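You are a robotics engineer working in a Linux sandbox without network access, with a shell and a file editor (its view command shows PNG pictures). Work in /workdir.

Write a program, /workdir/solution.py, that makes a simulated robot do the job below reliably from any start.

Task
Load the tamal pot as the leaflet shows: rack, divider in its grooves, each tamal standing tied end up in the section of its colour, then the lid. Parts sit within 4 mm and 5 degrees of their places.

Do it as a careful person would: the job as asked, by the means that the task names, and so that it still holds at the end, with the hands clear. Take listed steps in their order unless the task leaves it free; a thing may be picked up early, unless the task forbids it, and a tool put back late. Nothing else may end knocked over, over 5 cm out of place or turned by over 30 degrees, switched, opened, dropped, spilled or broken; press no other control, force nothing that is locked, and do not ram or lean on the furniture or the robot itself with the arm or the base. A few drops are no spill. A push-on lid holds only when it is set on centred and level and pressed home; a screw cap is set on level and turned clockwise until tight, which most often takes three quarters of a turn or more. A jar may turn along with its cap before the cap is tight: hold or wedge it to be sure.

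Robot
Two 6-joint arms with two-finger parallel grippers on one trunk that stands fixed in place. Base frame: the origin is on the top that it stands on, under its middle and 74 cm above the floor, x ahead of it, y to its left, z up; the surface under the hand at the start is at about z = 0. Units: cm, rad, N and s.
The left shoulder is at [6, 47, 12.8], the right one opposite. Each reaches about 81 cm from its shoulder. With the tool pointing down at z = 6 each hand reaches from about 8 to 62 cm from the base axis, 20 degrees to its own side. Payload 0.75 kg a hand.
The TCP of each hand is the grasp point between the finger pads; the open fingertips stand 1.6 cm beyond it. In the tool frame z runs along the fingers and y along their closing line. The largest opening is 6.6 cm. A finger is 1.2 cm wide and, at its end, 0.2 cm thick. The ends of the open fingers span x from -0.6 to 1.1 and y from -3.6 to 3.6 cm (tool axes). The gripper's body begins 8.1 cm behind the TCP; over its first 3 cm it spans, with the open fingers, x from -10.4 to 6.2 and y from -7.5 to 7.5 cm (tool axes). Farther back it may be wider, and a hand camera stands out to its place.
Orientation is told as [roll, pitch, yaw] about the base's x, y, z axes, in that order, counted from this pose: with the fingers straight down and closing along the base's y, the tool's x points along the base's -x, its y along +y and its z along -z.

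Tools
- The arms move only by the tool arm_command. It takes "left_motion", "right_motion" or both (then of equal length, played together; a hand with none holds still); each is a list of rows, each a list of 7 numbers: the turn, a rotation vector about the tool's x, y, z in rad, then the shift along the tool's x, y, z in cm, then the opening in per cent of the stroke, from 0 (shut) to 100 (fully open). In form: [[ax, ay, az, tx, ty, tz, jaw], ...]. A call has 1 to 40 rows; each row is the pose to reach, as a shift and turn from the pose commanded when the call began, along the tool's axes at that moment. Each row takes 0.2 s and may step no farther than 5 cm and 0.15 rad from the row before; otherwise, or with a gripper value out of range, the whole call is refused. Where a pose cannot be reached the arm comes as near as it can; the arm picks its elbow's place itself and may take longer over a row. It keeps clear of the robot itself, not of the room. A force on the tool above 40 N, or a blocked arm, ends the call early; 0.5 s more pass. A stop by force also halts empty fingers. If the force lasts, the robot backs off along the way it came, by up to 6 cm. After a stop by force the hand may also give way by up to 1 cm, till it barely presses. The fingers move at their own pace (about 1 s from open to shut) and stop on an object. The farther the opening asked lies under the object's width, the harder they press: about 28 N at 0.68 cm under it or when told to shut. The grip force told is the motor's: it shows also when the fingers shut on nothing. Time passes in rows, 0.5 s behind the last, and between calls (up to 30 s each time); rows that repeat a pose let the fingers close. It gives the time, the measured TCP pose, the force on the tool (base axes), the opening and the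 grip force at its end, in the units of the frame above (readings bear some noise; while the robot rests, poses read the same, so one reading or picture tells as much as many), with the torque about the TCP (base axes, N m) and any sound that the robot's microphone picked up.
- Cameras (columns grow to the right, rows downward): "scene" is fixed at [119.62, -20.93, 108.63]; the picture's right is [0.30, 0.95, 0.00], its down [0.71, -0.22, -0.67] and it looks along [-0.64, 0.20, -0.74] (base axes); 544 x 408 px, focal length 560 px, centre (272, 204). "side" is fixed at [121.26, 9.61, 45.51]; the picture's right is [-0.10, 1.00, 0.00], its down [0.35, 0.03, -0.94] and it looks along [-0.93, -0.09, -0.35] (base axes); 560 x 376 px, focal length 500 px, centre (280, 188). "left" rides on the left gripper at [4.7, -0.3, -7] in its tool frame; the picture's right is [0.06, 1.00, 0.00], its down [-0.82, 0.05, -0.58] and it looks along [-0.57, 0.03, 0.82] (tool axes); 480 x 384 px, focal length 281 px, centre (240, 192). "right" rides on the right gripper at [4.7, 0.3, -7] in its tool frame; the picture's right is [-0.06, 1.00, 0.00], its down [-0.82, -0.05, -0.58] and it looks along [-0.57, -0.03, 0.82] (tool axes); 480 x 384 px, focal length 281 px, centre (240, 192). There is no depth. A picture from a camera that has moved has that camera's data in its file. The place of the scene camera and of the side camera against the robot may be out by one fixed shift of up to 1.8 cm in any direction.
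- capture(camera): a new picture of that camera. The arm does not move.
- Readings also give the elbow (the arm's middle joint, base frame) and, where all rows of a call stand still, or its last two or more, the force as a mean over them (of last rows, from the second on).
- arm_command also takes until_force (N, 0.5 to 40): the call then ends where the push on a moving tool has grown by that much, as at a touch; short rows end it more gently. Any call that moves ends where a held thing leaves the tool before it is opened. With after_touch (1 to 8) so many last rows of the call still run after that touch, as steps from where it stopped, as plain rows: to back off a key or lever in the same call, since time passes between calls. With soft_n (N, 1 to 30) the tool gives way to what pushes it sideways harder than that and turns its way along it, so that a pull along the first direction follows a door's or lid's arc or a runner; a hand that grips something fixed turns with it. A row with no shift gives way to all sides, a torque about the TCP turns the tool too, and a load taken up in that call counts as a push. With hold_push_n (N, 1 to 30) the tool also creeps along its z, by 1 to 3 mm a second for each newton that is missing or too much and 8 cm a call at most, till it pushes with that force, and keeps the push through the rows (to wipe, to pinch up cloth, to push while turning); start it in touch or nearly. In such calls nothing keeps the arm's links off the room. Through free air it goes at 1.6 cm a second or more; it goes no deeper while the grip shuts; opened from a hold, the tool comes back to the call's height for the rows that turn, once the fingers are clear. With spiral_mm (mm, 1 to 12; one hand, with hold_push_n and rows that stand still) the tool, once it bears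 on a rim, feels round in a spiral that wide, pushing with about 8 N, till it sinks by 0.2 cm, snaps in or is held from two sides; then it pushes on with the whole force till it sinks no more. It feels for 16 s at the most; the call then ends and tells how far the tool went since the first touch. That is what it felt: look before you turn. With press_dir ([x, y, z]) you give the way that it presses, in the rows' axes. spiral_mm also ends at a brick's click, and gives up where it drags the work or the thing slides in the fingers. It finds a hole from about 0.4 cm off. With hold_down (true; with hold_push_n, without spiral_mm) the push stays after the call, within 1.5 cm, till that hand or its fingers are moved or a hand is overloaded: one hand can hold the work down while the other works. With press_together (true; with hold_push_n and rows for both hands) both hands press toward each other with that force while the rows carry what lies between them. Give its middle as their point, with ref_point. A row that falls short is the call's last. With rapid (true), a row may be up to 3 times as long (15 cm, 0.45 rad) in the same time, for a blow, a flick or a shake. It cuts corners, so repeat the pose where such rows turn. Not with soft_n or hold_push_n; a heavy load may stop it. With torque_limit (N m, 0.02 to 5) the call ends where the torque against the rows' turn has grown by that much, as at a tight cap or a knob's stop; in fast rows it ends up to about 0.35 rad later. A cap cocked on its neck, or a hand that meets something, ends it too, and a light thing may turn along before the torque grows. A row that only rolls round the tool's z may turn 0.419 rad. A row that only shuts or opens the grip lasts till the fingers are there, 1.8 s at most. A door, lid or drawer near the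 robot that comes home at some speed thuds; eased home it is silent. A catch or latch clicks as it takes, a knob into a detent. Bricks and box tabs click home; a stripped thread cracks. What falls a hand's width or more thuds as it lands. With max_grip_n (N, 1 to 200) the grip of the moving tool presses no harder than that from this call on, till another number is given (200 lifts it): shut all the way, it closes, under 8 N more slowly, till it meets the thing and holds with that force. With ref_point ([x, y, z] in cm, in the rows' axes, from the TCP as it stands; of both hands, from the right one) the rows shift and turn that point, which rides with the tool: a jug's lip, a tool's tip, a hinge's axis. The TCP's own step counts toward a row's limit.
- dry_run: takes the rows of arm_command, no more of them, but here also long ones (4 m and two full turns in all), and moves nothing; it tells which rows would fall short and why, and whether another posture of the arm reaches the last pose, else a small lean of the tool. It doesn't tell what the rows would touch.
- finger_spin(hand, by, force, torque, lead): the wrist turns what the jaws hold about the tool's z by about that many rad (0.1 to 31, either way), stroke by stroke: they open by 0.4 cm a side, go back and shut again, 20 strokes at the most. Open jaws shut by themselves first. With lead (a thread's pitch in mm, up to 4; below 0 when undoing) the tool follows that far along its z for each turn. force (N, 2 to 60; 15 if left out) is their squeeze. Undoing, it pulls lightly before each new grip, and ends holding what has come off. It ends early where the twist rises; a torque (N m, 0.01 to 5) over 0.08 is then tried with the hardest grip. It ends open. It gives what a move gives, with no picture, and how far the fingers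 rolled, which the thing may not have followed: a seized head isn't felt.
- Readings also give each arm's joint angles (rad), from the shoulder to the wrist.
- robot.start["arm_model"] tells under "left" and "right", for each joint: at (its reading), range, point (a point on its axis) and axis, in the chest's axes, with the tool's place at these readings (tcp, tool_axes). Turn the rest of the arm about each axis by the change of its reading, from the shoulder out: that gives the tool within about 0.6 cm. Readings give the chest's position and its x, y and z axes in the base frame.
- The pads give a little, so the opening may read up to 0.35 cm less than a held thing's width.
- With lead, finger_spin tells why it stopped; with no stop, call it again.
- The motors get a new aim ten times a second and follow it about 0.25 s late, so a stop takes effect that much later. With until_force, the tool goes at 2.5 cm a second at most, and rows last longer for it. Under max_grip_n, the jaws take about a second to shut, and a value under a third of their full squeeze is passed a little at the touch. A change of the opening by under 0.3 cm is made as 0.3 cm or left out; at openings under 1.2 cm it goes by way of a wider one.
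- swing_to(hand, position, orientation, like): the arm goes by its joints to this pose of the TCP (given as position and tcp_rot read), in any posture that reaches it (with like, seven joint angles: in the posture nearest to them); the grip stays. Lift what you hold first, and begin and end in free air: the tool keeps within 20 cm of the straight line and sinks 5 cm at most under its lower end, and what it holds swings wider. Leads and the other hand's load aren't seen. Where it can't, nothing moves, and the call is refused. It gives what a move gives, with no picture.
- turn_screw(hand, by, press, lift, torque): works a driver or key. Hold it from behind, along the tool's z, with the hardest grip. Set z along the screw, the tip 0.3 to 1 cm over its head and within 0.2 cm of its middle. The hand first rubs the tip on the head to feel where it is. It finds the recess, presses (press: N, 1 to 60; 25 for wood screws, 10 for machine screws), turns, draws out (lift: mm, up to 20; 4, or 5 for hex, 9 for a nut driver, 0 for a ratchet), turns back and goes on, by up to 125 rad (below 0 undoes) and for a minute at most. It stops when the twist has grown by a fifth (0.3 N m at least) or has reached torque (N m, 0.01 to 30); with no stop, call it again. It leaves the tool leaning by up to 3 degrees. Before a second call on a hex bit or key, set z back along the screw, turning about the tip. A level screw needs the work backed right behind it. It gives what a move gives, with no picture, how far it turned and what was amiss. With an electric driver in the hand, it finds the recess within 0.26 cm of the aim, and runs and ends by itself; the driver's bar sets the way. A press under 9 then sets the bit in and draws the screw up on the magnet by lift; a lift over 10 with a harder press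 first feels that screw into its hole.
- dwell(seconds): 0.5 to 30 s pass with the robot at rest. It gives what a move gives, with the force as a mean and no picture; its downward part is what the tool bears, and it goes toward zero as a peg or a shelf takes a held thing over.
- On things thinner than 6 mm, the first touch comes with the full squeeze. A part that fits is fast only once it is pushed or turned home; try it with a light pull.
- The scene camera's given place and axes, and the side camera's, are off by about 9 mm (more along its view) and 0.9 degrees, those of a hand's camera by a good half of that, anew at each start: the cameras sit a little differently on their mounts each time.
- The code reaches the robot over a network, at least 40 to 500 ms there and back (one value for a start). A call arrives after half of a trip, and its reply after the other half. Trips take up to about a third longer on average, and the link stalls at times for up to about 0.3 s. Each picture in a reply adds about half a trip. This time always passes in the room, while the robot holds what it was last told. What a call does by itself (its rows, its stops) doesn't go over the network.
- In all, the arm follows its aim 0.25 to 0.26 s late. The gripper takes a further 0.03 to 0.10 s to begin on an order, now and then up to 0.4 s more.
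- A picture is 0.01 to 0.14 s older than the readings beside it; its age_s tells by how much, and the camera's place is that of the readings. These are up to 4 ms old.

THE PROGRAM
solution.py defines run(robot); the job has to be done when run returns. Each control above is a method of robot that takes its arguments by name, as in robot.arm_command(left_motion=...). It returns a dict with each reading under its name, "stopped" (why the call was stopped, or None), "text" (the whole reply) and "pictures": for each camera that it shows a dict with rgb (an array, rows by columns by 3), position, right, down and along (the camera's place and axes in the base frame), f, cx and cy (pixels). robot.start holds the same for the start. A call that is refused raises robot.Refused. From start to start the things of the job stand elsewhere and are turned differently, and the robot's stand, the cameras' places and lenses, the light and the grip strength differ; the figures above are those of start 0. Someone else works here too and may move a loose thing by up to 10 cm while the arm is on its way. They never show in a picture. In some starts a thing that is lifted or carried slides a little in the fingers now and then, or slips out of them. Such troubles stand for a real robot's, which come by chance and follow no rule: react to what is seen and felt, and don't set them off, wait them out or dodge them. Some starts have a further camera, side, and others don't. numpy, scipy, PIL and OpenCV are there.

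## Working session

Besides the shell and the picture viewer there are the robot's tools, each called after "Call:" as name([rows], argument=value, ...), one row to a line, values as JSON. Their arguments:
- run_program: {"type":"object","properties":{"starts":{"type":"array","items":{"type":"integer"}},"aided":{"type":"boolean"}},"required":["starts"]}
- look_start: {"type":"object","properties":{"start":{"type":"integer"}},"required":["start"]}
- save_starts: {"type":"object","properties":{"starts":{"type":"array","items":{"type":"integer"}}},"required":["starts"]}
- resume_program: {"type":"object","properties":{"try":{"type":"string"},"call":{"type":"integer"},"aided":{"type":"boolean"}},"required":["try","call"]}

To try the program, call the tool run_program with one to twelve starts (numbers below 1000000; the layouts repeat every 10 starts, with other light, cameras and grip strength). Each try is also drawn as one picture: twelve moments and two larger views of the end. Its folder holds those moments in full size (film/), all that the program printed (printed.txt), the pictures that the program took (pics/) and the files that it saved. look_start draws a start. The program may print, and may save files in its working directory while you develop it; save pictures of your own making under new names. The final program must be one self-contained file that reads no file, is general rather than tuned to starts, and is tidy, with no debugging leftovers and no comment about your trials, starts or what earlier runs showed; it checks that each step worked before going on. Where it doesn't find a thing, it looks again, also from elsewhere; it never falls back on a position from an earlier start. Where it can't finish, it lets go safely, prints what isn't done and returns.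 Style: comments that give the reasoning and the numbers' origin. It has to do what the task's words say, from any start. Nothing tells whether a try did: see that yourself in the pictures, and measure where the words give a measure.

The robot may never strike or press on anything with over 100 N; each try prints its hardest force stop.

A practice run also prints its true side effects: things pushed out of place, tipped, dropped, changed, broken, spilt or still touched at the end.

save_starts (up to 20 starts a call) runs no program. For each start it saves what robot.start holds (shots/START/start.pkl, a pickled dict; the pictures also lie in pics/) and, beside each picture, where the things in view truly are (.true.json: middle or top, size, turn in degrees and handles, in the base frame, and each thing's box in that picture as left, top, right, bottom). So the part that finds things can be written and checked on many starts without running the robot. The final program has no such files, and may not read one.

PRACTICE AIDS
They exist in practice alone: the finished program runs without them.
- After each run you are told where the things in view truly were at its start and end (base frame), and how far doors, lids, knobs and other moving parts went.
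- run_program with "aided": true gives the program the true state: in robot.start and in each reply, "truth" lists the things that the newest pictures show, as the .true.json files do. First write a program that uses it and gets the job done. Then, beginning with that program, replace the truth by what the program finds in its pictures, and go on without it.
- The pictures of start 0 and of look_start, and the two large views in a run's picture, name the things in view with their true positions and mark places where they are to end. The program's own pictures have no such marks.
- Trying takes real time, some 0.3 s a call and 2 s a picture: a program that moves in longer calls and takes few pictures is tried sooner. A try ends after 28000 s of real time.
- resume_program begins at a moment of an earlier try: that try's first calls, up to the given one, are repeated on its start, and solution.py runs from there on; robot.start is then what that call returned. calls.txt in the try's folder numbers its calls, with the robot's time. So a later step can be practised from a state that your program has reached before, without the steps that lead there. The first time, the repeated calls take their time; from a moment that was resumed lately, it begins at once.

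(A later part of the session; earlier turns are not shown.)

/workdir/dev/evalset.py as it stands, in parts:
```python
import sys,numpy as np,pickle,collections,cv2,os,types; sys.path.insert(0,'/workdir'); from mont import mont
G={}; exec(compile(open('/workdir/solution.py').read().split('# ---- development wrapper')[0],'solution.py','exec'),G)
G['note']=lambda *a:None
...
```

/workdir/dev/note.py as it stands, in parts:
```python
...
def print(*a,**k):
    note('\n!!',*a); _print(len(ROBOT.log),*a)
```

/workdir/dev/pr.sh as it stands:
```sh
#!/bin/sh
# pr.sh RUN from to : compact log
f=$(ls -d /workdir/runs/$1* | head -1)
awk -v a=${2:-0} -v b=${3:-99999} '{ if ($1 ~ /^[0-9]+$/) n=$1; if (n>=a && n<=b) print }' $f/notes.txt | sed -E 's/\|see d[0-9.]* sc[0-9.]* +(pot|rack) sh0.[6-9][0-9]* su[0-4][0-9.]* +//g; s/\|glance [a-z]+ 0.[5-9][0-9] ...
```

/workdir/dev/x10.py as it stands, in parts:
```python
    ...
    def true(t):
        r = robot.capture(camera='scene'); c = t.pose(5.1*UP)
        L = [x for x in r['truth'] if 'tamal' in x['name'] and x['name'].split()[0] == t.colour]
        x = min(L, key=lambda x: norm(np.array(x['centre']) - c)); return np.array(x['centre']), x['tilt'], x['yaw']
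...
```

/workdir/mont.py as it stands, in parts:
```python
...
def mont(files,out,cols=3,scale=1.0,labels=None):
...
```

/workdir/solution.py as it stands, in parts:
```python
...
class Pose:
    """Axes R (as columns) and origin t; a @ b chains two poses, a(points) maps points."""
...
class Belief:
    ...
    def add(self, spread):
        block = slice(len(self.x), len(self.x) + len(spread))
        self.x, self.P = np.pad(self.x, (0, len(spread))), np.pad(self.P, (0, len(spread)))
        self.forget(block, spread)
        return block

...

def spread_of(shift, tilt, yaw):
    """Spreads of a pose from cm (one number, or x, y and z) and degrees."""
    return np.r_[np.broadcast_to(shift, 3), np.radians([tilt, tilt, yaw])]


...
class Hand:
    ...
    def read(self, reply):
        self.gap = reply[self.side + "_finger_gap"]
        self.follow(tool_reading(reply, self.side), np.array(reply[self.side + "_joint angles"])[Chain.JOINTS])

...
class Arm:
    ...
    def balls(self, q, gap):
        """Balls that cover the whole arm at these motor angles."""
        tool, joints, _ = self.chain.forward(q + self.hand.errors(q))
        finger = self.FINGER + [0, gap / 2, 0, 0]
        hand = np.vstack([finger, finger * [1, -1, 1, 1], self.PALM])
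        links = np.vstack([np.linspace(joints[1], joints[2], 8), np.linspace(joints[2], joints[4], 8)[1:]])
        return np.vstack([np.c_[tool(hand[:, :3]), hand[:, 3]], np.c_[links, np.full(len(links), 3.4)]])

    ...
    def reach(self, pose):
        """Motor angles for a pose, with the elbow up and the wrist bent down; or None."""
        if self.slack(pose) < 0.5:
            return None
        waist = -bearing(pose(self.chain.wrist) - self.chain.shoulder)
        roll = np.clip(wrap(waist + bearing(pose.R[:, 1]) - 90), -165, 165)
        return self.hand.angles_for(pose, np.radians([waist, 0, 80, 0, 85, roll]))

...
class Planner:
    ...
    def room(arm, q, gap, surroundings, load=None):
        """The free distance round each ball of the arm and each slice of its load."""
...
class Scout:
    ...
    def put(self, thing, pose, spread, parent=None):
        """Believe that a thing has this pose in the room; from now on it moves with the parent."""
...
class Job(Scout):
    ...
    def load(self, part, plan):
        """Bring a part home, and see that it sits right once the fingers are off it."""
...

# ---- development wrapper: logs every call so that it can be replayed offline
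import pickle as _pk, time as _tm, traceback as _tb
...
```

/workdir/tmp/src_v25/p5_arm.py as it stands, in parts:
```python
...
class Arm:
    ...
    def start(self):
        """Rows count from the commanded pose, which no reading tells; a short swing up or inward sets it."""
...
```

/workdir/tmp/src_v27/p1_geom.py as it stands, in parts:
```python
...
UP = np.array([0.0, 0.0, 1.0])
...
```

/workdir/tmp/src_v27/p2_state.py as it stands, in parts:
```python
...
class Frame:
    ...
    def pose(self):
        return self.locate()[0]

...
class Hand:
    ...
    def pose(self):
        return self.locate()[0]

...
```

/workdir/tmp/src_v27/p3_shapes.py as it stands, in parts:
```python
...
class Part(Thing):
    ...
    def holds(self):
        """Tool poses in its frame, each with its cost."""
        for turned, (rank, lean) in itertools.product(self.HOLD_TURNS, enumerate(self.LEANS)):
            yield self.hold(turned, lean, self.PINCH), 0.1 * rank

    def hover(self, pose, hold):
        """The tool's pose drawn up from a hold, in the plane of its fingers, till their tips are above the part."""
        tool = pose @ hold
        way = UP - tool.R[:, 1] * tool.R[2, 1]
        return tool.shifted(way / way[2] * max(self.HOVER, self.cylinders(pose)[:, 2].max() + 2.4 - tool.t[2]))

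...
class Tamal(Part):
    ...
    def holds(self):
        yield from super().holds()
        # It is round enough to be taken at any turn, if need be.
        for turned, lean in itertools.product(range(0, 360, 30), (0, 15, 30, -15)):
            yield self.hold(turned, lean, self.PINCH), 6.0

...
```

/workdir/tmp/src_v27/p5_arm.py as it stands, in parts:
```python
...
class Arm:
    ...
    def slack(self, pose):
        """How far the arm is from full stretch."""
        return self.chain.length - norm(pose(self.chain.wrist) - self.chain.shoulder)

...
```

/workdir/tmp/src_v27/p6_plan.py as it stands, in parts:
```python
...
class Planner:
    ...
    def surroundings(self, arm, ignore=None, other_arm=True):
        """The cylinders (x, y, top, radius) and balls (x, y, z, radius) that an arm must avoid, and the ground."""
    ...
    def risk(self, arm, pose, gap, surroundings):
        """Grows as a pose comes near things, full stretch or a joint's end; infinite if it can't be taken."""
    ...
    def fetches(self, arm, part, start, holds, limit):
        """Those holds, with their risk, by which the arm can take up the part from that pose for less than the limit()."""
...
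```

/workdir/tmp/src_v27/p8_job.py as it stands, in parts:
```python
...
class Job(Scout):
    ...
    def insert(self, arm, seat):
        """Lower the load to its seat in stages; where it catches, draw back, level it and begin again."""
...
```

Call:
run_program(starts=[3,6,7,8,2,5], aided=true)

```text
start 3: the program ran to its end; ended at 852 s after 479 calls; force stops 0; side effects: none; picture: runs/027_start3/film.png
truly, at the start (base frame, cm): steaming rack middle [42.8, -18.0, 7.5], turned 135.0 degrees; pot divider middle [50.2, 3.2, 5.8], turned -165.0 degrees; green tamal middle [13.4, 19.1, 6.4], turned 135.0 degrees; green tamal middle [22.6, 19.8, 6.4], turned 135.0 degrees; green tamal middle [4.2, 18.4, 6.4], turned 135.0 degrees; red tamal middle [14.1, 28.3, 6.4], turned 135.0 degrees; red tamal middle [12.7, 9.9, 6.4], turned 135.0 degrees; red tamal middle [17.7, 14.8, 6.4], turned 135.0 degrees; pink tamal middle [18.4, 24.0, 6.4], turned 135.0 degrees; pink tamal middle [9.2, 23.3, 6.4], turned 135.0 degrees; pink tamal middle [8.5, 14.1, 6.4], turned 135.0 degrees; domed lid middle [62.8, -16.8, 5.0], turned 135.0 degrees; tamal pot middle [27.9, -1.1, 7.0], turned 135.0 degrees; tamal work board middle [36.4, -0.4, 1.5], turned 135.0 degrees; leaflet middle [20.9, -26.9, 13.9], turned 121.0 degrees
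truly, at the end (base frame, cm): steaming rack middle [27.9, -1.1, 7.9], turned 135.0 degrees; pot divider middle [25.9, -0.6, 8.8], turned -105.0 degrees; green tamal middle [22.3, -1.8, 9.4], turned -136.0 degrees; green tamal middle [27.0, -6.9, 9.4], turned -136.0 degrees; green tamal middle [25.2, -4.0, 9.4], turned 44.0 degrees; red tamal middle [31.8, -2.0, 9.4], turned 164.0 degrees; red tamal middle [33.3, 0.8, 9.4], turned -15.0 degrees; red tamal middle [31.6, -5.5, 9.4], turned 164.0 degrees; pink tamal middle [30.1, 4.1, 9.4], turned -75.0 degrees; pink tamal middle [26.7, 2.5, 9.4], turned -76.0 degrees; pink tamal middle [23.4, 2.2, 9.4], turned 104.0 degrees; domed lid middle [62.8, -16.8, 5.0], turned 135.0 degrees; leaflet middle [20.4, -27.0, 13.9], turned 121.0 degrees; tamal pot middle [27.9, -1.1, 7.0], turned 135.0 degrees; tamal work board middle [36.4, -0.4, 1.5], turned 135.0 degrees
437 Beginning anew: no arm can take the lid.
440 Beginning anew: no arm can take the lid.
443 Beginning anew: no arm can take the lid.
447 Beginning anew: no arm can take the lid.
450 Beginning anew: no arm can take the lid.
454 Beginning anew: no arm can take the lid.
457 Beginning anew: no arm can take the lid.
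461 Beginning anew: no arm can take the lid.
464 Beginning anew: no arm can take the lid.
468 Beginning anew: no arm can take the lid.
472 Beginning anew: no arm can take the lid.
475 Beginning anew: no arm can take the lid.
478 Beginning anew: no arm can take the lid.
479 Not in place: lid.
479 calls 479 cpu 112

start 6: the program ran to its end; ended at 938 s after 508 calls; force stops 0; side effects: none; picture: runs/027_start6/film.png
truly, at the start (base frame, cm): steaming rack middle [42.8, -18.0, 7.5], turned 135.0 degrees; pot divider middle [50.2, 3.2, 5.8], turned -165.0 degrees; green tamal middle [13.4, 19.1, 6.4], turned 135.0 degrees; green tamal middle [22.6, 19.8, 6.4], turned 135.0 degrees; green tamal middle [4.2, 18.4, 6.4], turned 135.0 degrees; red tamal middle [14.1, 28.3, 6.4], turned 135.0 degrees; red tamal middle [12.7, 9.9, 6.4], turned 135.0 degrees; red tamal middle [17.7, 14.8, 6.4], turned 135.0 degrees; pink tamal middle [18.4, 24.0, 6.4], turned 135.0 degrees; pink tamal middle [9.2, 23.3, 6.4], turned 135.0 degrees; pink tamal middle [8.5, 14.1, 6.4], turned 135.0 degrees; domed lid middle [62.8, -16.8, 5.0], turned 135.0 degrees; tamal pot middle [27.9, -1.1, 7.0], turned 135.0 degrees; tamal work board middle [36.4, -0.4, 1.5], turned 135.0 degrees; leaflet middle [15.1, -27.8, 13.3], turned 146.0 degrees
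truly, at the end (base frame, cm): steaming rack middle [27.8, -1.2, 7.9], turned 134.0 degrees; pot divider middle [25.8, -0.5, 8.8], turned -105.0 degrees; green tamal middle [22.3, -2.0, 9.4], turned -131.0 degrees; green tamal middle [27.1, -6.7, 9.4], turned -133.0 degrees; green tamal middle [25.1, -3.9, 9.4], turned 47.0 degrees; red tamal middle [32.0, -2.2, 9.4], turned 164.0 degrees; red tamal middle [33.3, 0.9, 9.4], turned 165.0 degrees; red tamal middle [31.6, -5.6, 9.4], turned 165.0 degrees; pink tamal middle [26.7, 2.7, 9.4], turned -77.0 degrees; pink tamal middle [30.0, 4.1, 9.4], turned -73.0 degrees; pink tamal middle [23.5, 2.3, 9.4], turned 104.0 degrees; domed lid middle [62.8, -16.8, 5.0], turned 135.0 degrees; tamal pot middle [27.9, -1.1, 7.0], turned 135.0 degrees; tamal work board middle [36.4, -0.4, 1.5], turned 135.0 degrees; leaflet middle [15.1, -27.8, 13.3], turned 146.0 degrees
66 Beginning anew: the divider is no longer where it was.
84 STOP stopped in row 10 (left hand): the held thing left the tool
85 Beginning anew: the left arm was stopped in row 10 (left hand): the held thing left the tool.
236 Beginning anew: the red tamal is no longer where it was.
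387 STOP stopped in row 9 (left hand): the held thing left the tool
388 Beginning anew: the left arm was stopped in row 9 (left hand): the held thing left the tool.
468 Beginning anew: no arm can take the lid.
471 Beginning anew: no arm can take the lid.
474 Beginning anew: no arm can take the lid.
477 Beginning anew: no arm can take the lid.
480 Beginning anew: no arm can take the lid.
484 Beginning anew: no arm can take the lid.
487 Beginning anew: no arm can take the lid.
490 Beginning anew: no arm can take the lid.
493 Beginning anew: no arm can take the lid.
497 Beginning anew: no arm can take the lid.
500 Beginning anew: no arm can take the lid.
504 Beginning anew: no arm can take the lid.
507 Beginning anew: no arm can take the lid.
508 Not in place: lid.
508 calls 508 cpu 136

start 7: the program ran to its end; ended at 868 s after 472 calls; force stops 0; side effects: none; picture: runs/027_start7/film.png
truly, at the start (base frame, cm): steaming rack middle [42.8, -18.0, 7.5], turned 135.0 degrees; pot divider middle [50.2, 3.2, 5.8], turned -165.0 degrees; green tamal middle [13.4, 19.1, 6.4], turned 135.0 degrees; green tamal middle [22.6, 19.8, 6.4], turned 135.0 degrees; green tamal middle [4.2, 18.4, 6.4], turned 135.0 degrees; red tamal middle [14.1, 28.3, 6.4], turned 135.0 degrees; red tamal middle [12.7, 9.9, 6.4], turned 135.0 degrees; red tamal middle [17.7, 14.8, 6.4], turned 135.0 degrees; pink tamal middle [18.4, 24.0, 6.4], turned 135.0 degrees; pink tamal middle [9.2, 23.3, 6.4], turned 135.0 degrees; pink tamal middle [8.5, 14.1, 6.4], turned 135.0 degrees; domed lid middle [62.8, -16.8, 5.0], turned 135.0 degrees; tamal work board middle [36.4, -0.4, 1.5], turned 135.0 degrees; tamal pot middle [27.9, -1.1, 7.0], turned 135.0 degrees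; leaflet middle [17.0, -26.7, 13.3], turned 130.0 degrees
truly, at the end (base frame, cm): steaming rack middle [27.9, -1.1, 7.9], turned 134.0 degrees; pot divider middle [29.4, 0.3, 8.8], turned 135.0 degrees; green tamal middle [22.2, -1.9, 9.4], turned 43.0 degrees; green tamal middle [27.1, -7.1, 9.4], turned -141.0 degrees; green tamal middle [25.0, -4.0, 9.4], turned 38.0 degrees; red tamal middle [31.9, -1.9, 9.4], turned 164.0 degrees; red tamal middle [33.5, 1.0, 9.4], turned 164.0 degrees; red tamal middle [31.7, -5.6, 9.4], turned 166.0 degrees; pink tamal middle [29.8, 4.0, 9.4], turned -75.0 degrees; pink tamal middle [26.9, 2.6, 9.4], turned -77.0 degrees; pink tamal middle [23.7, 2.5, 9.4], turned 104.0 degrees; domed lid middle [62.8, -16.8, 5.0], turned 135.0 degrees; leaflet middle [17.0, -26.7, 13.3], turned 130.0 degrees; tamal pot middle [27.9, -1.1, 7.0], turned 135.0 degrees; tamal work board middle [36.4, -0.4, 1.5], turned 135.0 degrees
424 Beginning anew: no arm can take the lid.
427 Beginning anew: no arm can take the lid.
431 Beginning anew: no arm can take the lid.
435 Beginning anew: no arm can take the lid.
439 Beginning anew: no arm can take the lid.
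443 Beginning anew: no arm can take the lid.
447 Beginning anew: no arm can take the lid.
451 Beginning anew: no arm can take the lid.
455 Beginning anew: no arm can take the lid.
459 Beginning anew: no arm can take the lid.
463 Beginning anew: no arm can take the lid.
467 Beginning anew: no arm can take the lid.
471 Beginning anew: no arm can take the lid.
472 Not in place: lid.
472 calls 472 cpu 104

start 8: the program ran to its end; ended at 812 s after 447 calls; force stops 0; side effects: none; picture: runs/027_start8/film.png
truly, at the start (base frame, cm): steaming rack middle [42.8, -18.0, 7.5], turned 135.0 degrees; pot divider middle [50.2, 3.2, 5.8], turned -165.0 degrees; green tamal middle [13.4, 19.1, 6.4], turned 135.0 degrees; green tamal middle [22.6, 19.8, 6.4], turned 135.0 degrees; green tamal middle [4.2, 18.4, 6.4], turned 135.0 degrees; red tamal middle [14.1, 28.3, 6.4], turned 135.0 degrees; red tamal middle [12.7, 9.9, 6.4], turned 135.0 degrees; red tamal middle [17.7, 14.8, 6.4], turned 135.0 degrees; pink tamal middle [18.4, 24.0, 6.4], turned 135.0 degrees; pink tamal middle [9.2, 23.3, 6.4], turned 135.0 degrees; pink tamal middle [8.5, 14.1, 6.4], turned 135.0 degrees; domed lid middle [62.8, -16.8, 5.0], turned 135.0 degrees; tamal pot middle [27.9, -1.1, 7.0], turned 135.0 degrees; tamal work board middle [36.4, -0.4, 1.5], turned 135.0 degrees; leaflet middle [14.6, -24.8, 13.3], turned 147.0 degrees
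truly, at the end (base frame, cm): steaming rack middle [27.9, -1.1, 7.9], turned 135.0 degrees; pot divider middle [29.4, 0.2, 8.8], turned 135.0 degrees; green tamal middle [22.2, -2.0, 9.4], turned -137.0 degrees; green tamal middle [25.2, -3.8, 9.4], turned -137.0 degrees; green tamal middle [27.2, -7.1, 9.4], turned 44.0 degrees; red tamal middle [32.0, -2.0, 9.4], turned 164.0 degrees; red tamal middle [33.5, 1.0, 9.4], turned 163.0 degrees; red tamal middle [31.6, -5.9, 9.4], turned 165.0 degrees; pink tamal middle [29.9, 4.1, 9.4], turned -76.0 degrees; pink tamal middle [26.7, 2.5, 9.4], turned -77.0 degrees; pink tamal middle [23.5, 2.3, 9.4], turned 104.0 degrees; domed lid middle [62.8, -16.8, 5.0], turned 135.0 degrees; tamal pot middle [27.9, -1.1, 7.0], turned 135.0 degrees; tamal work board middle [36.4, -0.4, 1.5], turned 135.0 degrees; leaflet middle [14.6, -24.8, 13.3], turned 147.0 degrees
411 Beginning anew: no arm can take the lid.
414 Beginning anew: no arm can take the lid.
417 Beginning anew: no arm can take the lid.
420 Beginning anew: no arm can take the lid.
423 Beginning anew: no arm can take the lid.
426 Beginning anew: no arm can take the lid.
429 Beginning anew: no arm can take the lid.
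432 Beginning anew: no arm can take the lid.
435 Beginning anew: no arm can take the lid.
438 Beginning anew: no arm can take the lid.
441 Beginning anew: no arm can take the lid.
444 Beginning anew: no arm can take the lid.
447 Beginning anew: no arm can take the lid.
447 Not in place: lid.
447 calls 447 cpu 113

start 2: the program ran to its end; ended at 847 s after 507 calls; force stops 0; side effects: none; picture: runs/027_start2/film.png
truly, at the start (base frame, cm): steaming rack middle [42.8, -18.0, 7.5], turned 135.0 degrees; pot divider middle [50.2, 3.2, 5.8], turned -165.0 degrees; green tamal middle [13.4, 19.1, 6.4], turned 135.0 degrees; green tamal middle [22.6, 19.8, 6.4], turned 135.0 degrees; green tamal middle [4.2, 18.4, 6.4], turned 135.0 degrees; red tamal middle [14.1, 28.3, 6.4], turned 135.0 degrees; red tamal middle [12.7, 9.9, 6.4], turned 135.0 degrees; red tamal middle [17.7, 14.8, 6.4], turned 135.0 degrees; pink tamal middle [18.4, 24.0, 6.4], turned 135.0 degrees; pink tamal middle [9.2, 23.3, 6.4], turned 135.0 degrees; pink tamal middle [8.5, 14.1, 6.4], turned 135.0 degrees; domed lid middle [62.8, -16.8, 5.0], turned 135.0 degrees; tamal pot middle [28.0, -1.1, 7.0], turned 135.0 degrees; tamal work board middle [36.4, -0.4, 1.5], turned 135.0 degrees; leaflet middle [22.0, -28.2, 14.4], turned 119.0 degrees
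truly, at the end (base frame, cm): steaming rack middle [28.0, -1.1, 7.9], turned 135.0 degrees; pot divider middle [26.0, -0.7, 8.8], turned -104.0 degrees; green tamal middle [22.5, -2.2, 9.4], turned -136.0 degrees; green tamal middle [27.3, -6.8, 9.4], turned -140.0 degrees; green tamal middle [25.2, -3.9, 9.4], turned 46.0 degrees; red tamal middle [31.9, -2.0, 9.4], turned 158.0 degrees; red tamal middle [33.1, 0.7, 9.4], turned -14.0 degrees; red tamal middle [31.7, -5.8, 9.4], turned 169.0 degrees; pink tamal middle [30.1, 4.1, 9.4], turned -75.0 degrees; pink tamal middle [26.9, 2.6, 9.4], turned -75.0 degrees; pink tamal middle [23.5, 2.2, 9.4], turned 105.0 degrees; domed lid middle [62.8, -16.8, 5.0], turned 135.0 degrees; leaflet middle [20.7, -28.3, 14.2], turned 119.0 degrees; tamal pot middle [28.0, -1.1, 7.0], turned 136.0 degrees; tamal work board middle [36.4, -0.4, 1.5], turned 135.0 degrees
127 STOP stopped in row 10 (left hand): the held thing left the tool
128 Beginning anew: the left arm was stopped in row 10 (left hand): the held thing left the tool.
274 Beginning anew: the red tamal has slid too far to be carried.
463 Beginning anew: no arm can take the lid.
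466 Beginning anew: no arm can take the lid.
470 Beginning anew: no arm can take the lid.
473 Beginning anew: no arm can take the lid.
477 Beginning anew: no arm can take the lid.
481 Beginning anew: no arm can take the lid.
485 Beginning anew: no arm can take the lid.
488 Beginning anew: no arm can take the lid.
492 Beginning anew: no arm can take the lid.
496 Beginning anew: no arm can take the lid.
499 Beginning anew: no arm can take the lid.
503 Beginning anew: no arm can take the lid.
506 Beginning anew: no arm can take the lid.
507 Not in place: lid.
507 calls 507 cpu 121

start 5: the program ran to its end; ended at 932 s after 501 calls; force stops 0; side effects: none; picture: runs/027_start5/film.png
truly, at the start (base frame, cm): steaming rack middle [42.8, -18.0, 7.5], turned 135.0 degrees; pot divider middle [50.2, 3.2, 5.8], turned -165.0 degrees; green tamal middle [13.4, 19.1, 6.4], turned 135.0 degrees; green tamal middle [22.6, 19.8, 6.4], turned 135.0 degrees; green tamal middle [4.2, 18.4, 6.4], turned 135.0 degrees; red tamal middle [14.1, 28.3, 6.4], turned 135.0 degrees; red tamal middle [12.7, 9.9, 6.4], turned 135.0 degrees; red tamal middle [17.7, 14.8, 6.4], turned 135.0 degrees; pink tamal middle [18.4, 24.0, 6.4], turned 135.0 degrees; pink tamal middle [9.2, 23.3, 6.4], turned 135.0 degrees; pink tamal middle [8.5, 14.1, 6.4], turned 135.0 degrees; domed lid middle [62.8, -16.8, 5.0], turned 135.0 degrees; tamal pot middle [27.9, -1.1, 7.0], turned 135.0 degrees; tamal work board middle [36.4, -0.4, 1.5], turned 135.0 degrees; leaflet middle [21.4, -27.7, 13.3], turned 140.0 degrees
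truly, at the end (base frame, cm): steaming rack middle [27.9, -1.3, 7.9], turned 136.0 degrees; pot divider middle [29.5, 0.2, 8.8], turned 135.0 degrees; green tamal middle [22.3, -1.9, 9.4], turned 44.0 degrees; green tamal middle [27.1, -7.1, 9.4], turned -137.0 degrees; green tamal middle [25.3, -4.0, 9.4], turned 44.0 degrees; red tamal middle [31.8, -2.3, 9.4], turned 164.0 degrees; red tamal middle [33.2, 0.5, 9.4], turned -15.0 degrees; red tamal middle [31.6, -5.8, 9.4], turned 165.0 degrees; pink tamal middle [30.0, 4.1, 9.4], turned -75.0 degrees; pink tamal middle [26.8, 2.5, 9.4], turned -75.0 degrees; pink tamal middle [23.5, 2.2, 9.4], turned 105.0 degrees; domed lid middle [62.8, -16.8, 5.0], turned 135.0 degrees; leaflet middle [21.4, -27.7, 13.3], turned 140.0 degrees; tamal pot middle [27.9, -1.2, 7.0], turned 135.0 degrees; tamal work board middle [36.4, -0.4, 1.5], turned 135.0 degrees
20 Beginning anew: the right hand's camera doesn't show the pot and its fingers as it should.
266 STOP stopped in row 7 (left hand): the held thing left the tool
267 Beginning anew: the left arm was stopped in row 7 (left hand): the held thing left the tool.
465 Beginning anew: no arm can take the lid.
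468 Beginning anew: no arm can take the lid.
471 Beginning anew: no arm can take the lid.
474 Beginning anew: no arm can take the lid.
477 Beginning anew: no arm can take the lid.
480 Beginning anew: no arm can take the lid.
483 Beginning anew: no arm can take the lid.
486 Beginning anew: no arm can take the lid.
489 Beginning anew: no arm can take the lid.
492 Beginning anew: no arm can take the lid.
495 Beginning anew: no arm can take the lid.
498 Beginning anew: no arm can take the lid.
501 Beginning anew: no arm can take the lid.
501 Not in place: lid.
501 calls 501 cpu 153
```

```bash
cd /workdir && cat > tmp/a.py <<'EOF'
import sys,numpy as np; sys.path.insert(0,'dev'); import state,pickle
G,job,D=state.get('027_start8',410)
P=job.planner; lid=job.lid; arm=job.arms[1]; UP=G['UP']
print(lid.pose.t,[t.name for t in job.done])
around=P.surroundings(arm,lid,other_arm=False)
for hold,c in lid.holds():
    pick=lid.pose@hold; hv=lid.hover(lid.pose,hold)
    if arm.slack(pick)>0.3:
        print(round(G['bearing'](pick.R[:,1])-90),round(180-hold.tilt),'slack %.1f %.1f'%(arm.slack(pick),arm.slack(hv)),'R22 %.2f'%pick.R[2,2],P.risk(arm,pick,5,around),P.risk(arm,hv,5,around))
print(list(P.fetches(arm,lid,lid.pose,lid.holds(),lambda:np.inf)).__len__())
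EOF
time python3 tmp/a.py | tail -60; grep -h "== lid" runs/018_start0/printed.txt | cut -c1-200
```

```text
[ 62.5  -17.51   1.2 ] ['divider', 'red tamal', 'green tamal', 'red tamal', 'green tamal', 'rack', 'green tamal']
0 25 slack 2.4 1.1 R22 -0.91 inf inf
0 35 slack 5.3 4.2 R22 -0.82 inf inf
0 45 slack 8.0 7.0 R22 -0.71 inf inf
0 50 slack 9.2 8.3 R22 -0.64 inf inf
0 55 slack 10.3 9.5 R22 -0.57 inf inf
0 60 slack 11.3 10.6 R22 -0.50 inf inf
15 25 slack 3.2 1.9 R22 -0.91 inf inf
15 35 slack 6.5 5.3 R22 -0.82 inf inf
15 45 slack 9.6 8.5 R22 -0.71 inf inf
15 50 slack 11.0 10.0 R22 -0.64 inf inf
15 55 slack 12.2 11.4 R22 -0.57 inf inf
15 60 slack 13.4 12.6 R22 -0.50 inf 1.4321953314152567
30 25 slack 3.4 2.1 R22 -0.91 inf inf
30 35 slack 6.8 5.6 R22 -0.82 inf inf
30 45 slack 10.0 8.9 R22 -0.71 inf inf
30 50 slack 11.4 10.4 R22 -0.64 inf 1.1701327853668402
30 55 slack 12.7 11.9 R22 -0.57 inf 0.9048050778596437
30 60 slack 13.9 13.2 R22 -0.50 inf 0.8727534894945012
45 25 slack 3.0 1.7 R22 -0.91 inf inf
45 35 slack 6.2 5.0 R22 -0.82 inf inf
45 45 slack 9.2 8.1 R22 -0.71 inf 2.0312075364743496
45 50 slack 10.5 9.6 R22 -0.64 inf 1.3043566849988442
45 55 slack 11.8 10.9 R22 -0.57 inf 1.0728207130685
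45 60 slack 12.9 12.1 R22 -0.50 inf 1.1126446209507643
60 25 slack 2.0 0.8 R22 -0.91 inf inf
60 35 slack 4.8 3.6 R22 -0.82 inf inf
60 45 slack 7.3 6.3 R22 -0.71 inf inf
60 50 slack 8.4 7.5 R22 -0.64 inf inf
60 55 slack 9.5 8.6 R22 -0.57 inf inf
60 60 slack 10.4 9.7 R22 -0.50 inf 2.465038236171502
75 25 slack 0.5 -0.7 R22 -0.91 inf inf
75 35 slack 2.6 1.5 R22 -0.82 inf inf
75 45 slack 4.5 3.6 R22 -0.71 inf inf
75 50 slack 5.4 4.5 R22 -0.64 inf inf
75 55 slack 6.1 5.4 R22 -0.57 inf inf
75 60 slack 6.8 6.1 R22 -0.50 inf inf
-270 45 slack 1.2 0.3 R22 -0.71 inf inf
-270 50 slack 1.7 0.9 R22 -0.64 inf inf
-270 55 slack 2.2 1.4 R22 -0.57 inf inf
-270 60 slack 2.5 1.9 R22 -0.50 inf inf
-30 35 slack 0.9 -0.2 R22 -0.82 inf inf
-30 45 slack 2.3 1.4 R22 -0.71 inf inf
-30 50 slack 2.9 2.1 R22 -0.64 inf inf
-30 55 slack 3.5 2.7 R22 -0.57 inf inf
-30 60 slack 3.9 3.3 R22 -0.50 inf inf
-15 25 slack 1.0 -0.2 R22 -0.91 inf inf
-15 35 slack 3.4 2.3 R22 -0.82 inf inf
-15 45 slack 5.5 4.5 R22 -0.71 inf inf
-15 50 slack 6.4 5.5 R22 -0.64 inf inf
-15 55 slack 7.3 6.5 R22 -0.57 inf inf
-15 60 slack 8.0 7.3 R22 -0.50 inf inf
0
== lid risk 4.2 right yaw 30 lean 55 seat -164 [ 62.22 -16.6    1.2 ] 
== lid risk 0.4 right yaw 25 lean 25 seat 161 [ 47.06 -16.37   1.2 ] DIVERGED at 298 capture capture

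real	1m44.939s
user	2m4.998s
sys	0m2.058s
```

```bash
cd /workdir && cat > dev/quick.py <<'EOF'
"""quick.job(start): a Job with things put at their true places and an uncalibrated arm; for planner tests"""
import sys,pickle,json,glob,numpy as np,types
def job(start=8,src='/workdir/solution.py',stage=0):
    G={}; exec(compile(open(src).read().split('# ---- development wrapper')[0],src,'exec'),G); G['note']=lambda *a:None
    st=pickle.load(open(f'/workdir/shots/{start}/start.pkl','rb'))
    J=G['Job'](types.SimpleNamespace(start=st)); Pose,tz,sp=G['Pose'],G['turn_z'],G['spread_of'](.1,.1,.1)
    L=json.load(open(glob.glob(f'/workdir/shots/{start}/pics/*scene*.true.json')[0])); L=L if isinstance(L,list) else L['things']
    lf=[t for t in L if t['name']=='leaflet'][0]; yaw=lf['yaw']-90
    J.put(J.leaflet,Pose(tz(yaw),np.r_[lf['centre'][:2],0]+9.0*G['heading'](yaw)),sp)
    J.put(J.pot,Pose(tz(225),(27.95,-1.12,1.2)),sp); J.put(J.rack,Pose(tz(15),(42.8,-18,1.2)),sp)
    J.put(J.divider,Pose(tz(-15),(50.75,1.25,1.2)),sp); J.put(J.lid,Pose(tz(0),(62.8,-16.8,1.2)),sp)
    for t,p in zip(J.tamales,[(13.4,19.1),(22.6,19.8),(4.2,18.4),(14.1,28.3),(12.7,9.9),(17.7,14.8),(18.4,24.0),(9.2,23.3),(8.5,14.1)]):
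        J.put(t,Pose(tz(135),(*p,1.2)),sp); J.planner.fixtures.append((*p,3.2,4.7))
    for k,t in enumerate(J.tamales): t.slot=G['Tamal'].SLOTS[k%3]
    order=[J.rack,J.divider,*J.tamales,J.lid]
    for t in order[:stage]:
        seat=Pose(tz(60),(0,0,t.REST)) if t not in J.tamales else t.section@Pose(tz(90),(*t.slot,t.REST))
        J.put(t,J.pot.pose@seat,sp,J.pot.frame); J.done.add(t)
    return G,J
EOF
cat > tmp/a.py <<'EOF'
import sys,numpy as np; sys.path.insert(0,'dev'); import quick
np.set_printoptions(precision=1,suppress=True,linewidth=200)
for s in (8,3,4):
  G,job=quick.job(s,stage=11)
  P=job.planner; lid=job.lid; arm=job.arms[1]; UP=G['UP']; print(job.leaflet.pose.t)
  around=P.surroundings(arm,lid,other_arm=False)
  for lean in (25,35,45,55,65,72):
   for t in (15,30,45):
    hold=lid.hold(t,lean,lid.PINCH); pick=lid.pose@hold; q=arm.reach(pick); r=P.room(arm,q,5,around); b=arm.balls(q,5)
    print(t,lean,'slack %.1f'%arm.slack(pick),'room %.1f'%r.min(),r.argmin(),b[r.argmin()],'hand %.1f'%r[:17].min(),'ends %.2f'%np.minimum(q-arm.chain.low,arm.chain.high-q).min())
EOF
python3 tmp/a.py; diff <(grep -n -A12 "class Leaflet" tmp/src_v18/p3_shapes.py) <(grep -n -A12 "class Leaflet" src/p3_shapes.py); grep -n "links" tmp/src_v18/*.py
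```

```text
[ 19.5  -17.25   0.  ]
15 25 slack 2.6 room -4.6 23 [ 25.6  -35.73  26.07   3.4 ] hand 5.6 ends 0.38
30 25 slack 2.8 room -4.8 23 [ 25.85 -36.57  26.37   3.4 ] hand 5.6 ends 0.39
45 25 slack 2.4 room -4.5 23 [ 26.51 -37.18  25.83   3.4 ] hand 5.6 ends 0.37
15 35 slack 5.9 room -2.5 22 [ 20.78 -38.2   26.26   3.4 ] hand 5.7 ends 0.51
30 35 slack 6.2 room -2.2 23 [ 24.1  -37.54  29.24   3.4 ] hand 5.7 ends 0.52
45 35 slack 5.7 room -2.7 23 [ 24.94 -38.38  28.73   3.4 ] hand 5.7 ends 0.50
15 45 slack 9.0 room -1.7 22 [ 19.77 -38.52  27.49   3.4 ] hand 5.8 ends 0.58
30 45 slack 9.4 room -0.9 22 [ 20.14 -39.65  27.74   3.4 ] hand 5.8 ends 0.60
45 45 slack 8.6 room -1.2 23 [ 23.99 -39.22  30.21   3.4 ] hand 5.8 ends 0.57
15 55 slack 11.6 room -1.3 22 [ 19.23 -38.6   28.01   3.4 ] hand 5.9 ends 0.62
30 55 slack 12.2 room -0.5 22 [ 19.7  -39.92  28.27   3.4 ] hand 5.9 ends 0.63
45 55 slack 11.2 room -0.5 23 [ 23.6  -39.76  30.83   3.4 ] hand 5.9 ends 0.60
15 65 slack 13.7 room -1.4 22 [ 19.17 -38.42  27.97   3.4 ] hand 4.9 ends 0.61
30 65 slack 14.3 room -0.5 22 [ 19.74 -39.93  28.24   3.4 ] hand 4.9 ends 0.63
45 65 slack 13.3 room -0.5 26 [ 33.33 -36.23  28.96   3.4 ] hand 4.9 ends 0.60
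15 72 slack 14.8 room -1.7 22 [ 19.38 -38.16  27.63   3.4 ] hand 3.7 ends 0.59
30 72 slack 15.4 room -0.7 22 [ 20.04 -39.79  27.9    3.4 ] hand 3.7 ends 0.61
45 72 slack 14.3 room -0.9 23 [ 24.17 -40.01  30.35   3.4 ] hand 3.7 ends 0.58
[ 28.61 -22.26   0.  ]
15 25 slack 2.6 room -5.0 22 [ 22.33 -37.6   23.87   3.4 ] hand 5.6 ends 0.38
30 25 slack 2.8 room -4.5 22 [ 22.54 -38.3   24.13   3.4 ] hand 5.6 ends 0.39
45 25 slack 2.4 room -5.2 22 [ 23.1  -38.81  23.68   3.4 ] hand 5.6 ends 0.37
15 35 slack 5.9 room -4.4 22 [ 20.79 -38.19  26.26   3.4 ] hand 5.7 ends 0.51
30 35 slack 6.2 room -3.7 22 [ 21.08 -39.11  26.5    3.4 ] hand 5.7 ends 0.53
45 35 slack 5.7 room -4.4 22 [ 21.79 -39.81  26.09   3.4 ] hand 5.7 ends 0.50
15 45 slack 9.0 room -3.4 22 [ 19.77 -38.52  27.49   3.4 ] hand 5.8 ends 0.58
30 45 slack 9.4 room -2.8 22 [ 20.15 -39.64  27.74   3.4 ] hand 5.8 ends 0.60
45 45 slack 8.6 room -3.5 22 [ 20.99 -40.51  27.31   3.4 ] hand 5.8 ends 0.57
15 55 slack 11.6 room -3.0 22 [ 19.24 -38.59  28.02   3.4 ] hand 5.9 ends 0.62
30 55 slack 12.2 room -2.3 22 [ 19.7  -39.91  28.27   3.4 ] hand 5.9 ends 0.63
45 55 slack 11.2 room -3.0 22 [ 20.67 -40.95  27.83   3.4 ] hand 5.9 ends 0.61
15 65 slack 13.7 room -3.0 22 [ 19.18 -38.41  27.97   3.4 ] hand 4.9 ends 0.61
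30 65 slack 14.4 room -2.4 22 [ 19.75 -39.92  28.24   3.4 ] hand 4.9 ends 0.63
45 65 slack 13.3 room -3.0 22 [ 20.81 -41.16  27.77   3.4 ] hand 4.9 ends 0.60
15 72 slack 14.8 room -3.3 22 [ 19.39 -38.15  27.63   3.4 ] hand 3.7 ends 0.59
30 72 slack 15.5 room -2.7 22 [ 20.05 -39.78  27.91   3.4 ] hand 3.7 ends 0.61
45 72 slack 14.3 room -3.2 22 [ 21.15 -41.17  27.43   3.4 ] hand 3.7 ends 0.58
[ 31.09 -24.58   0.  ]
15 25 slack 2.6 room -4.0 22 [ 22.33 -37.62  23.84   3.4 ] hand 5.6 ends 0.38
30 25 slack 2.8 room -4.2 23 [ 25.85 -36.58  26.36   3.4 ] hand 5.6 ends 0.39
45 25 slack 2.4 room -4.2 23 [ 26.51 -37.2   25.82   3.4 ] hand 5.6 ends 0.37
15 35 slack 5.9 room -2.6 22 [ 20.78 -38.21  26.25   3.4 ] hand 5.7 ends 0.51
30 35 slack 6.2 room -2.2 23 [ 24.09 -37.56  29.23   3.4 ] hand 5.7 ends 0.52
45 35 slack 5.6 room -2.7 23 [ 24.94 -38.4   28.72   3.4 ] hand 5.7 ends 0.50
15 45 slack 8.9 room -1.6 22 [ 19.76 -38.54  27.48   3.4 ] hand 5.8 ends 0.58
30 45 slack 9.4 room -1.1 22 [ 20.14 -39.66  27.73   3.4 ] hand 5.8 ends 0.60
45 45 slack 8.6 room -1.2 23 [ 23.98 -39.24  30.2    3.4 ] hand 5.8 ends 0.57
15 55 slack 11.6 room -1.2 22 [ 19.23 -38.62  28.01   3.4 ] hand 5.9 ends 0.62
30 55 slack 12.1 room -0.6 22 [ 19.69 -39.93  28.26   3.4 ] hand 5.9 ends 0.63
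45 55 slack 11.2 room -0.6 22 [ 20.66 -40.98  27.82   3.4 ] hand 5.9 ends 0.61
15 65 slack 13.7 room -1.2 22 [ 19.17 -38.44  27.96   3.4 ] hand 4.9 ends 0.61
30 65 slack 14.3 room -0.6 22 [ 19.74 -39.94  28.23   3.4 ] hand 4.9 ends 0.63
45 65 slack 13.3 room -0.6 23 [ 23.75 -40.02  30.76   3.4 ] hand 4.9 ends 0.60
15 72 slack 14.8 room -1.5 22 [ 19.38 -38.17  27.62   3.4 ] hand 3.7 ends 0.59
30 72 slack 15.4 room -0.9 22 [ 20.03 -39.81  27.9    3.4 ] hand 3.7 ends 0.61
45 72 slack 14.3 room -1.1 23 [ 24.17 -40.03  30.34   3.4 ] hand 3.7 ends 0.58
1,13c1,13
< 292:class Leaflet(Thing):
< 293-    """An A3 sheet that leans back from its lower edge; x points out of its face. It is only to be avoided."""
< 294-    SYMMETRY, SPAN, GIRTH, GROUND, ROUGH, SCORE = 360.0, 21.0, 0.0, 0.0, 0.6, 0.27
< 295-    TOP = np.array([-13.5, 0.0, 26.5])
< 296-    # Its drawings are dark ovals: place across and up the sheet, half width, half height.
< 297-    DRAWINGS = ([(y, 22.0, 2.5, 3.0) for y in (-15, -5, 5, 15)] + [(y, 13.2, 2.5, 3.0) for y in (-15, -5, 5)]
< 298-                + [(-10, 5.0, 3.1, 3.8), (10, 4.7, 3.4, 3.4)])
< 299-    BULK = [(-13.5 * k / 5, y, 26.5 * k / 5 + 1.5, 2.5) for k in range(1, 6) for y in range(-21, 22, 3)]
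< 300-
< 301-    def outline(self, eye):
< 302-        sheet = np.array([[0, 1, 0], unit(self.TOP), [0, 0, 0]])
< 303-        left, right = -self.SPAN * sheet[0], self.SPAN * sheet[0]
< 304-        curves = [stroke(left + self.TOP, right + self.TOP, 12, self.TOP, BRIGHT)]
---
> 336:class Leaflet(Thing):
> 337-    """An A3 sheet that leans back from its lower edge; x points out of its face. It is only to be avoided."""
> 338-    SYMMETRY, SPAN, GIRTH, GROUND, ROUGH = 360.0, 21.0, 0.0, 0.0, 0.6
> 339-    TOP = np.array([-13.5, 0.0, 26.5])
> 340-    # Its drawings are dark ovals: place across and up the sheet, half width, half height.
> 341-    DRAWINGS = ([(y, 22.0, 2.5, 3.0) for y in (-15, -5, 5, 15)] + [(y, 13.2, 2.5, 3.0) for y in (-15, -5, 5)]
> 342-                + [(-10, 5.0, 3.1, 3.8), (10, 4.7, 3.4, 3.4)])
> 343-    BULK = [(-13.5 * k / 5, y, 26.5 * k / 5 + 1.5, 2.5) for k in range(1, 6) for y in range(-21, 22, 3)]
> 344-
> 345-    def outline(self, eye):
> 346-        sheet = np.array([[0, 1, 0], unit(self.TOP), [0, 0, 0]])
> 347-        left, right = -self.SPAN * sheet[0], self.SPAN * sheet[0]
> 348-        curves = [stroke(left + self.TOP, right + self.TOP, 12, self.TOP, BRIGHT)]
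tmp/src_v18/p5_arm.py:38:        links = np.vstack([np.linspace(joints[1], joints[2], 8), np.linspace(joints[2], joints[4], 8)[1:]])
tmp/src_v18/p5_arm.py:39:        return np.vstack([np.c_[tool(hand[:, :3]), hand[:, 3]], np.c_[links, np.full(len(links), 3.4)]])
```

```bash
cd /workdir && cat > tmp/a.py <<'EOF'
import sys,numpy as np,pickle,cv2; sys.path.insert(0,'dev'); import quick
np.set_printoptions(precision=1,suppress=True,linewidth=200)
for s in (2,3):
  D=pickle.load(open(f'runs/027_start{s}/log.pkl','rb'))
  ref=D['start']['pictures']['scene']['rgb'].mean(2).astype(np.float32)
  box=(slice(170,270),slice(40,140))
  out=[]
  for i,(n,k,r) in enumerate(D['log']):
    if n=='capture' and k['camera']=='scene':
        im=r['pictures']['scene']['rgb'].mean(2).astype(np.float32)
        (dx,dy),q=cv2.phaseCorrelate(ref[box],im[box]); out.append('%d:(%.1f,%.1f)'%(i+1,dx,dy))
  print(s,' '.join(out))
EOF
python3 tmp/a.py; grep -E "^==" runs/027_start2/notes.txt | cut -c1-120;  grep -E "^==" runs/027_start3/notes.txt | cut -c1-120; ls runs/027_start2/pics | grep scene | head -30 | tr '\n' ' '
```

```text
2 15:(-0.0,0.0) 22:(-0.0,0.0) 64:(-0.8,-6.2) 116:(-0.8,-5.3) 130:(-0.8,-5.3) 170:(-0.8,-6.5) 199:(-0.8,-6.5) 233:(-0.8,-6.5) 262:(-0.8,-5.4) 284:(-0.9,-6.2) 332:(-0.8,-6.5) 366:(-0.9,-6.2) 395:(-0.9,-6.5) 424:(-0.9,-6.5) 457:(-0.8,-6.5) 463:(-0.9,-6.2) 464:(-0.8,-5.3) 468:(-1.1,-6.5) 471:(-1.1,-6.1) 475:(-1.1,-6.6) 479:(-1.2,-6.5) 483:(-1.2,-6.6) 486:(-1.1,-6.2) 490:(-1.2,-6.5) 494:(-1.2,-6.5) 497:(-0.9,-6.1) 501:(-1.2,-6.5) 504:(-0.9,-6.2)
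3 21:(-0.0,-0.0) 28:(-0.0,-0.0) 61:(-0.8,-2.4) 112:(-0.7,-2.3) 142:(-0.8,-2.3) 172:(-0.8,-2.3) 226:(-0.8,-2.3) 259:(-0.8,-2.3) 292:(-0.8,-2.3) 326:(-0.8,-2.3) 359:(-0.8,-2.3) 391:(-0.8,-2.3) 431:(-0.8,-2.3) 437:(-0.8,-2.4) 438:(-0.8,-2.3) 441:(-0.8,-2.5) 445:(-0.9,-2.7) 448:(-0.9,-2.4) 452:(-0.7,-2.4) 455:(-0.9,-2.4) 459:(-0.7,-2.4) 462:(-0.9,-2.4) 466:(-0.8,-2.4) 470:(-0.7,-2.4) 473:(-0.8,-2.5) 476:(-0.8,-2.5)
== rack risk 0.3 right yaw 59 lean 25 seat 149 [ 42.77 -17.76   1.2 ]
== divider risk 2.4 left yaw -76 lean 25 seat 180 [50.79  1.3   1.2 ]
== green tamal risk 4.3 left yaw -136 lean 30 seat 0 [23.76 19.72  1.2 ]
== green tamal risk 4.6 left yaw -135 lean 30 seat 0 [23.42 19.82  1.21]
== green tamal risk 4.2 left yaw 44 lean 20 seat 180 [ 4.93 18.72  1.21]
== green tamal risk 5.0 left yaw -135 lean 15 seat 0 [14.13 19.35  1.22]
== red tamal risk 4.7 left yaw -136 lean 35 seat -60 [18.31 15.05  1.2 ]
== red tamal risk 4.4 left yaw -136 lean 30 seat -60 [15.   28.55  1.2 ]
== red tamal risk 4.3 left yaw -135 lean 30 seat -60 [15.04 28.69  1.2 ]
== red tamal risk 4.5 left yaw 44 lean 20 seat 120 [13.34 10.02  1.21]
== pink tamal risk 3.6 left yaw -135 lean 20 seat 60 [19.19 24.25  1.18]
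== pink tamal risk 3.2 left yaw -136 lean 15 seat 60 [ 9.92 23.68  1.2 ]
== pink tamal risk 3.8 left yaw -136 lean 15 seat -120 [ 9.14 14.46  1.2 ]
== rack risk 0.3 right yaw 59 lean 25 seat 150 [ 43.8  -18.57   1.19]
== divider risk 2.5 left yaw -76 lean 30 seat 180 [51.65  0.8   1.19]
== green tamal risk 4.5 left yaw -135 lean 30 seat 0 [23.66 19.74  1.2 ]
== green tamal risk 4.2 left yaw 45 lean 20 seat 180 [ 5.14 18.53  1.21]
== green tamal risk 5.0 left yaw -135 lean 15 seat 0 [14.39 19.08  1.22]
== red tamal risk 4.9 left yaw -135 lean 35 seat -60 [18.62 14.78  1.19]
== red tamal risk 4.7 left yaw -135 lean 30 seat -60 [15.23 28.41  1.2 ]
== red tamal risk 4.9 left yaw 45 lean 20 seat 120 [13.58  9.92  1.2 ]
== pink tamal risk 3.4 left yaw -135 lean 20 seat 60 [18.99 24.03  1.2 ]
== pink tamal risk 3.3 left yaw -135 lean 15 seat 60 [10.18 23.46  1.2 ]
== pink tamal risk 4.2 left yaw -135 lean 15 seat -120 [ 9.44 14.23  1.19]
000_scene.json 000_scene.png 019_scene.json 019_scene.png 028_scene.json 028_scene.png 078_scene.json 078_scene.png 138_scene.json 138_scene.png 154_scene.json 154_scene.png 198_scene.json 198_scene.png 229_scene.json 229_scene.png 265_scene.json 265_scene.png 295_scene.json 295_scene.png 318_scene.json 318_scene.png 368_scene.json 368_scene.png 403_scene.json 403_scene.png 433_scene.json 433_scene.png 463_scene.json 463_scene.png 
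```

View /workdir/runs/027_start2/film.png

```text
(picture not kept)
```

```bash
cd /workdir && W=200 dev/pr.sh 027_start2 20 66; cat > tmp/a.py <<'EOF'
import sys,numpy as np,pickle,cv2; sys.path.insert(0,'.'); from mont import mont
D=pickle.load(open(f'runs/027_start2/log.pkl','rb'))
ims=[];labs=[]
for i,(n,k,r) in enumerate(D['log'][20:66],21):
    if n=='capture' and k['camera']!='right':
        ims.append(r['pictures'][k['camera']]['rgb'][:384,:480,::-1].copy()); labs.append(str(i))
print(labs); mont(ims[:9],'tmp/m.png',3,1,labs)
EOF
python3 tmp/a.py
```

```text
21 |see d0.28 sc0.58 sh0.73 su1.2 |see d0.14 sc0.58 sh0.74 su1.2 |see d0.18 sc0.58 sh0.71 su1.1 |see d0.13 sc0.68 sh0.74 su0.6 |see d0.12 sc0.66 sh0.44 su2.4 |disc red tamal sc0.72 [15.09 28.71] sh0.6
22 |glance leaflet 0.74
== rack risk 0.3 right yaw 59 lean 25 seat 149 [ 42.77 -17.76 1.2 ]
32 |gap 0.7
34 |gap 0.7 |load sc0.64 ang0 [ 0.04 -0. 0.09] sh0.90 su0.6 
37 |see d0.29 sc0.00 pot NO |gap 0.7 |load sc0.61 ang1 [-0.45 -0. 0.21] sh0.81 su4.2 sh0.90 su2.7 |at [-0.61 0.24 12.6 ] tilt [-0.24 -0.03] yaw 149.5 [1.0, 2.3, -0.1]
41 |to [0. 0. 6.5]
44 |gap 0.7 |load sc0.65 ang0 [ 0.09 -0. -0.04] sh0.79 su1.6 sh0.90 su2.7 |at [0.04 0.22 6.51] tilt [-0.05 0.24] yaw 149.0 [0.7, 0.2, -1.8] |to [0. 0. 1.4]
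47 |gap 0.7 |load sc0.65 ang0 [-0. 0. -0.] sh0.91 su0.9 sh0.90 su1.4 |at [-0.09 0.11 1.55] tilt [0.04 0.13] yaw 148.9 [1.1, 1.5, -1.2]
51 |land [-0.07 -0.08 0.23]
52 |land [-0.12 0.01 0.17]
53 |land [ 0.06 -0.05 0.03]
55 |see d0.08 sc0.28 pot NO |gap 0.7 |load sc0.64 ang0 [ 0.09 -0. -0.04] sh0.88 su0.4 sh0.90 su0.6 |at [-0.08 -0.21 0.5 ] tilt [-0.01 0.31] yaw 149.1 [-0.3, -0.3, -0.4]
56 |land [-0.3 -0.04 0.12]
57 |land [-0.11 0. 0.04]
59 |see d0.07 sc0.28 pot NO |gap 0.7 |load sc0.65 ang0 [-0. 0. -0.] sh0.91 su0.5 sh0.90 su0.6 |at [-0.11 -0.09 0.45] tilt [0.16 0.02] yaw 149.5 [1.3, 1.7, -1.2]
63 |home [-0.14 -0.13 0.36] tilt [ 0.28 -0.1 ] yaw 149.4
64 |glance leaflet 0.71
66 |see d0.44 sc0.68 sh0.90 su1.9 
== divider risk 2.4 left yaw -76 lean 25 seat 180 [50.79 1.3 1.2 ]
['21', '22', '26', '36', '43', '46', '54', '58', '62', '64', '66']
```

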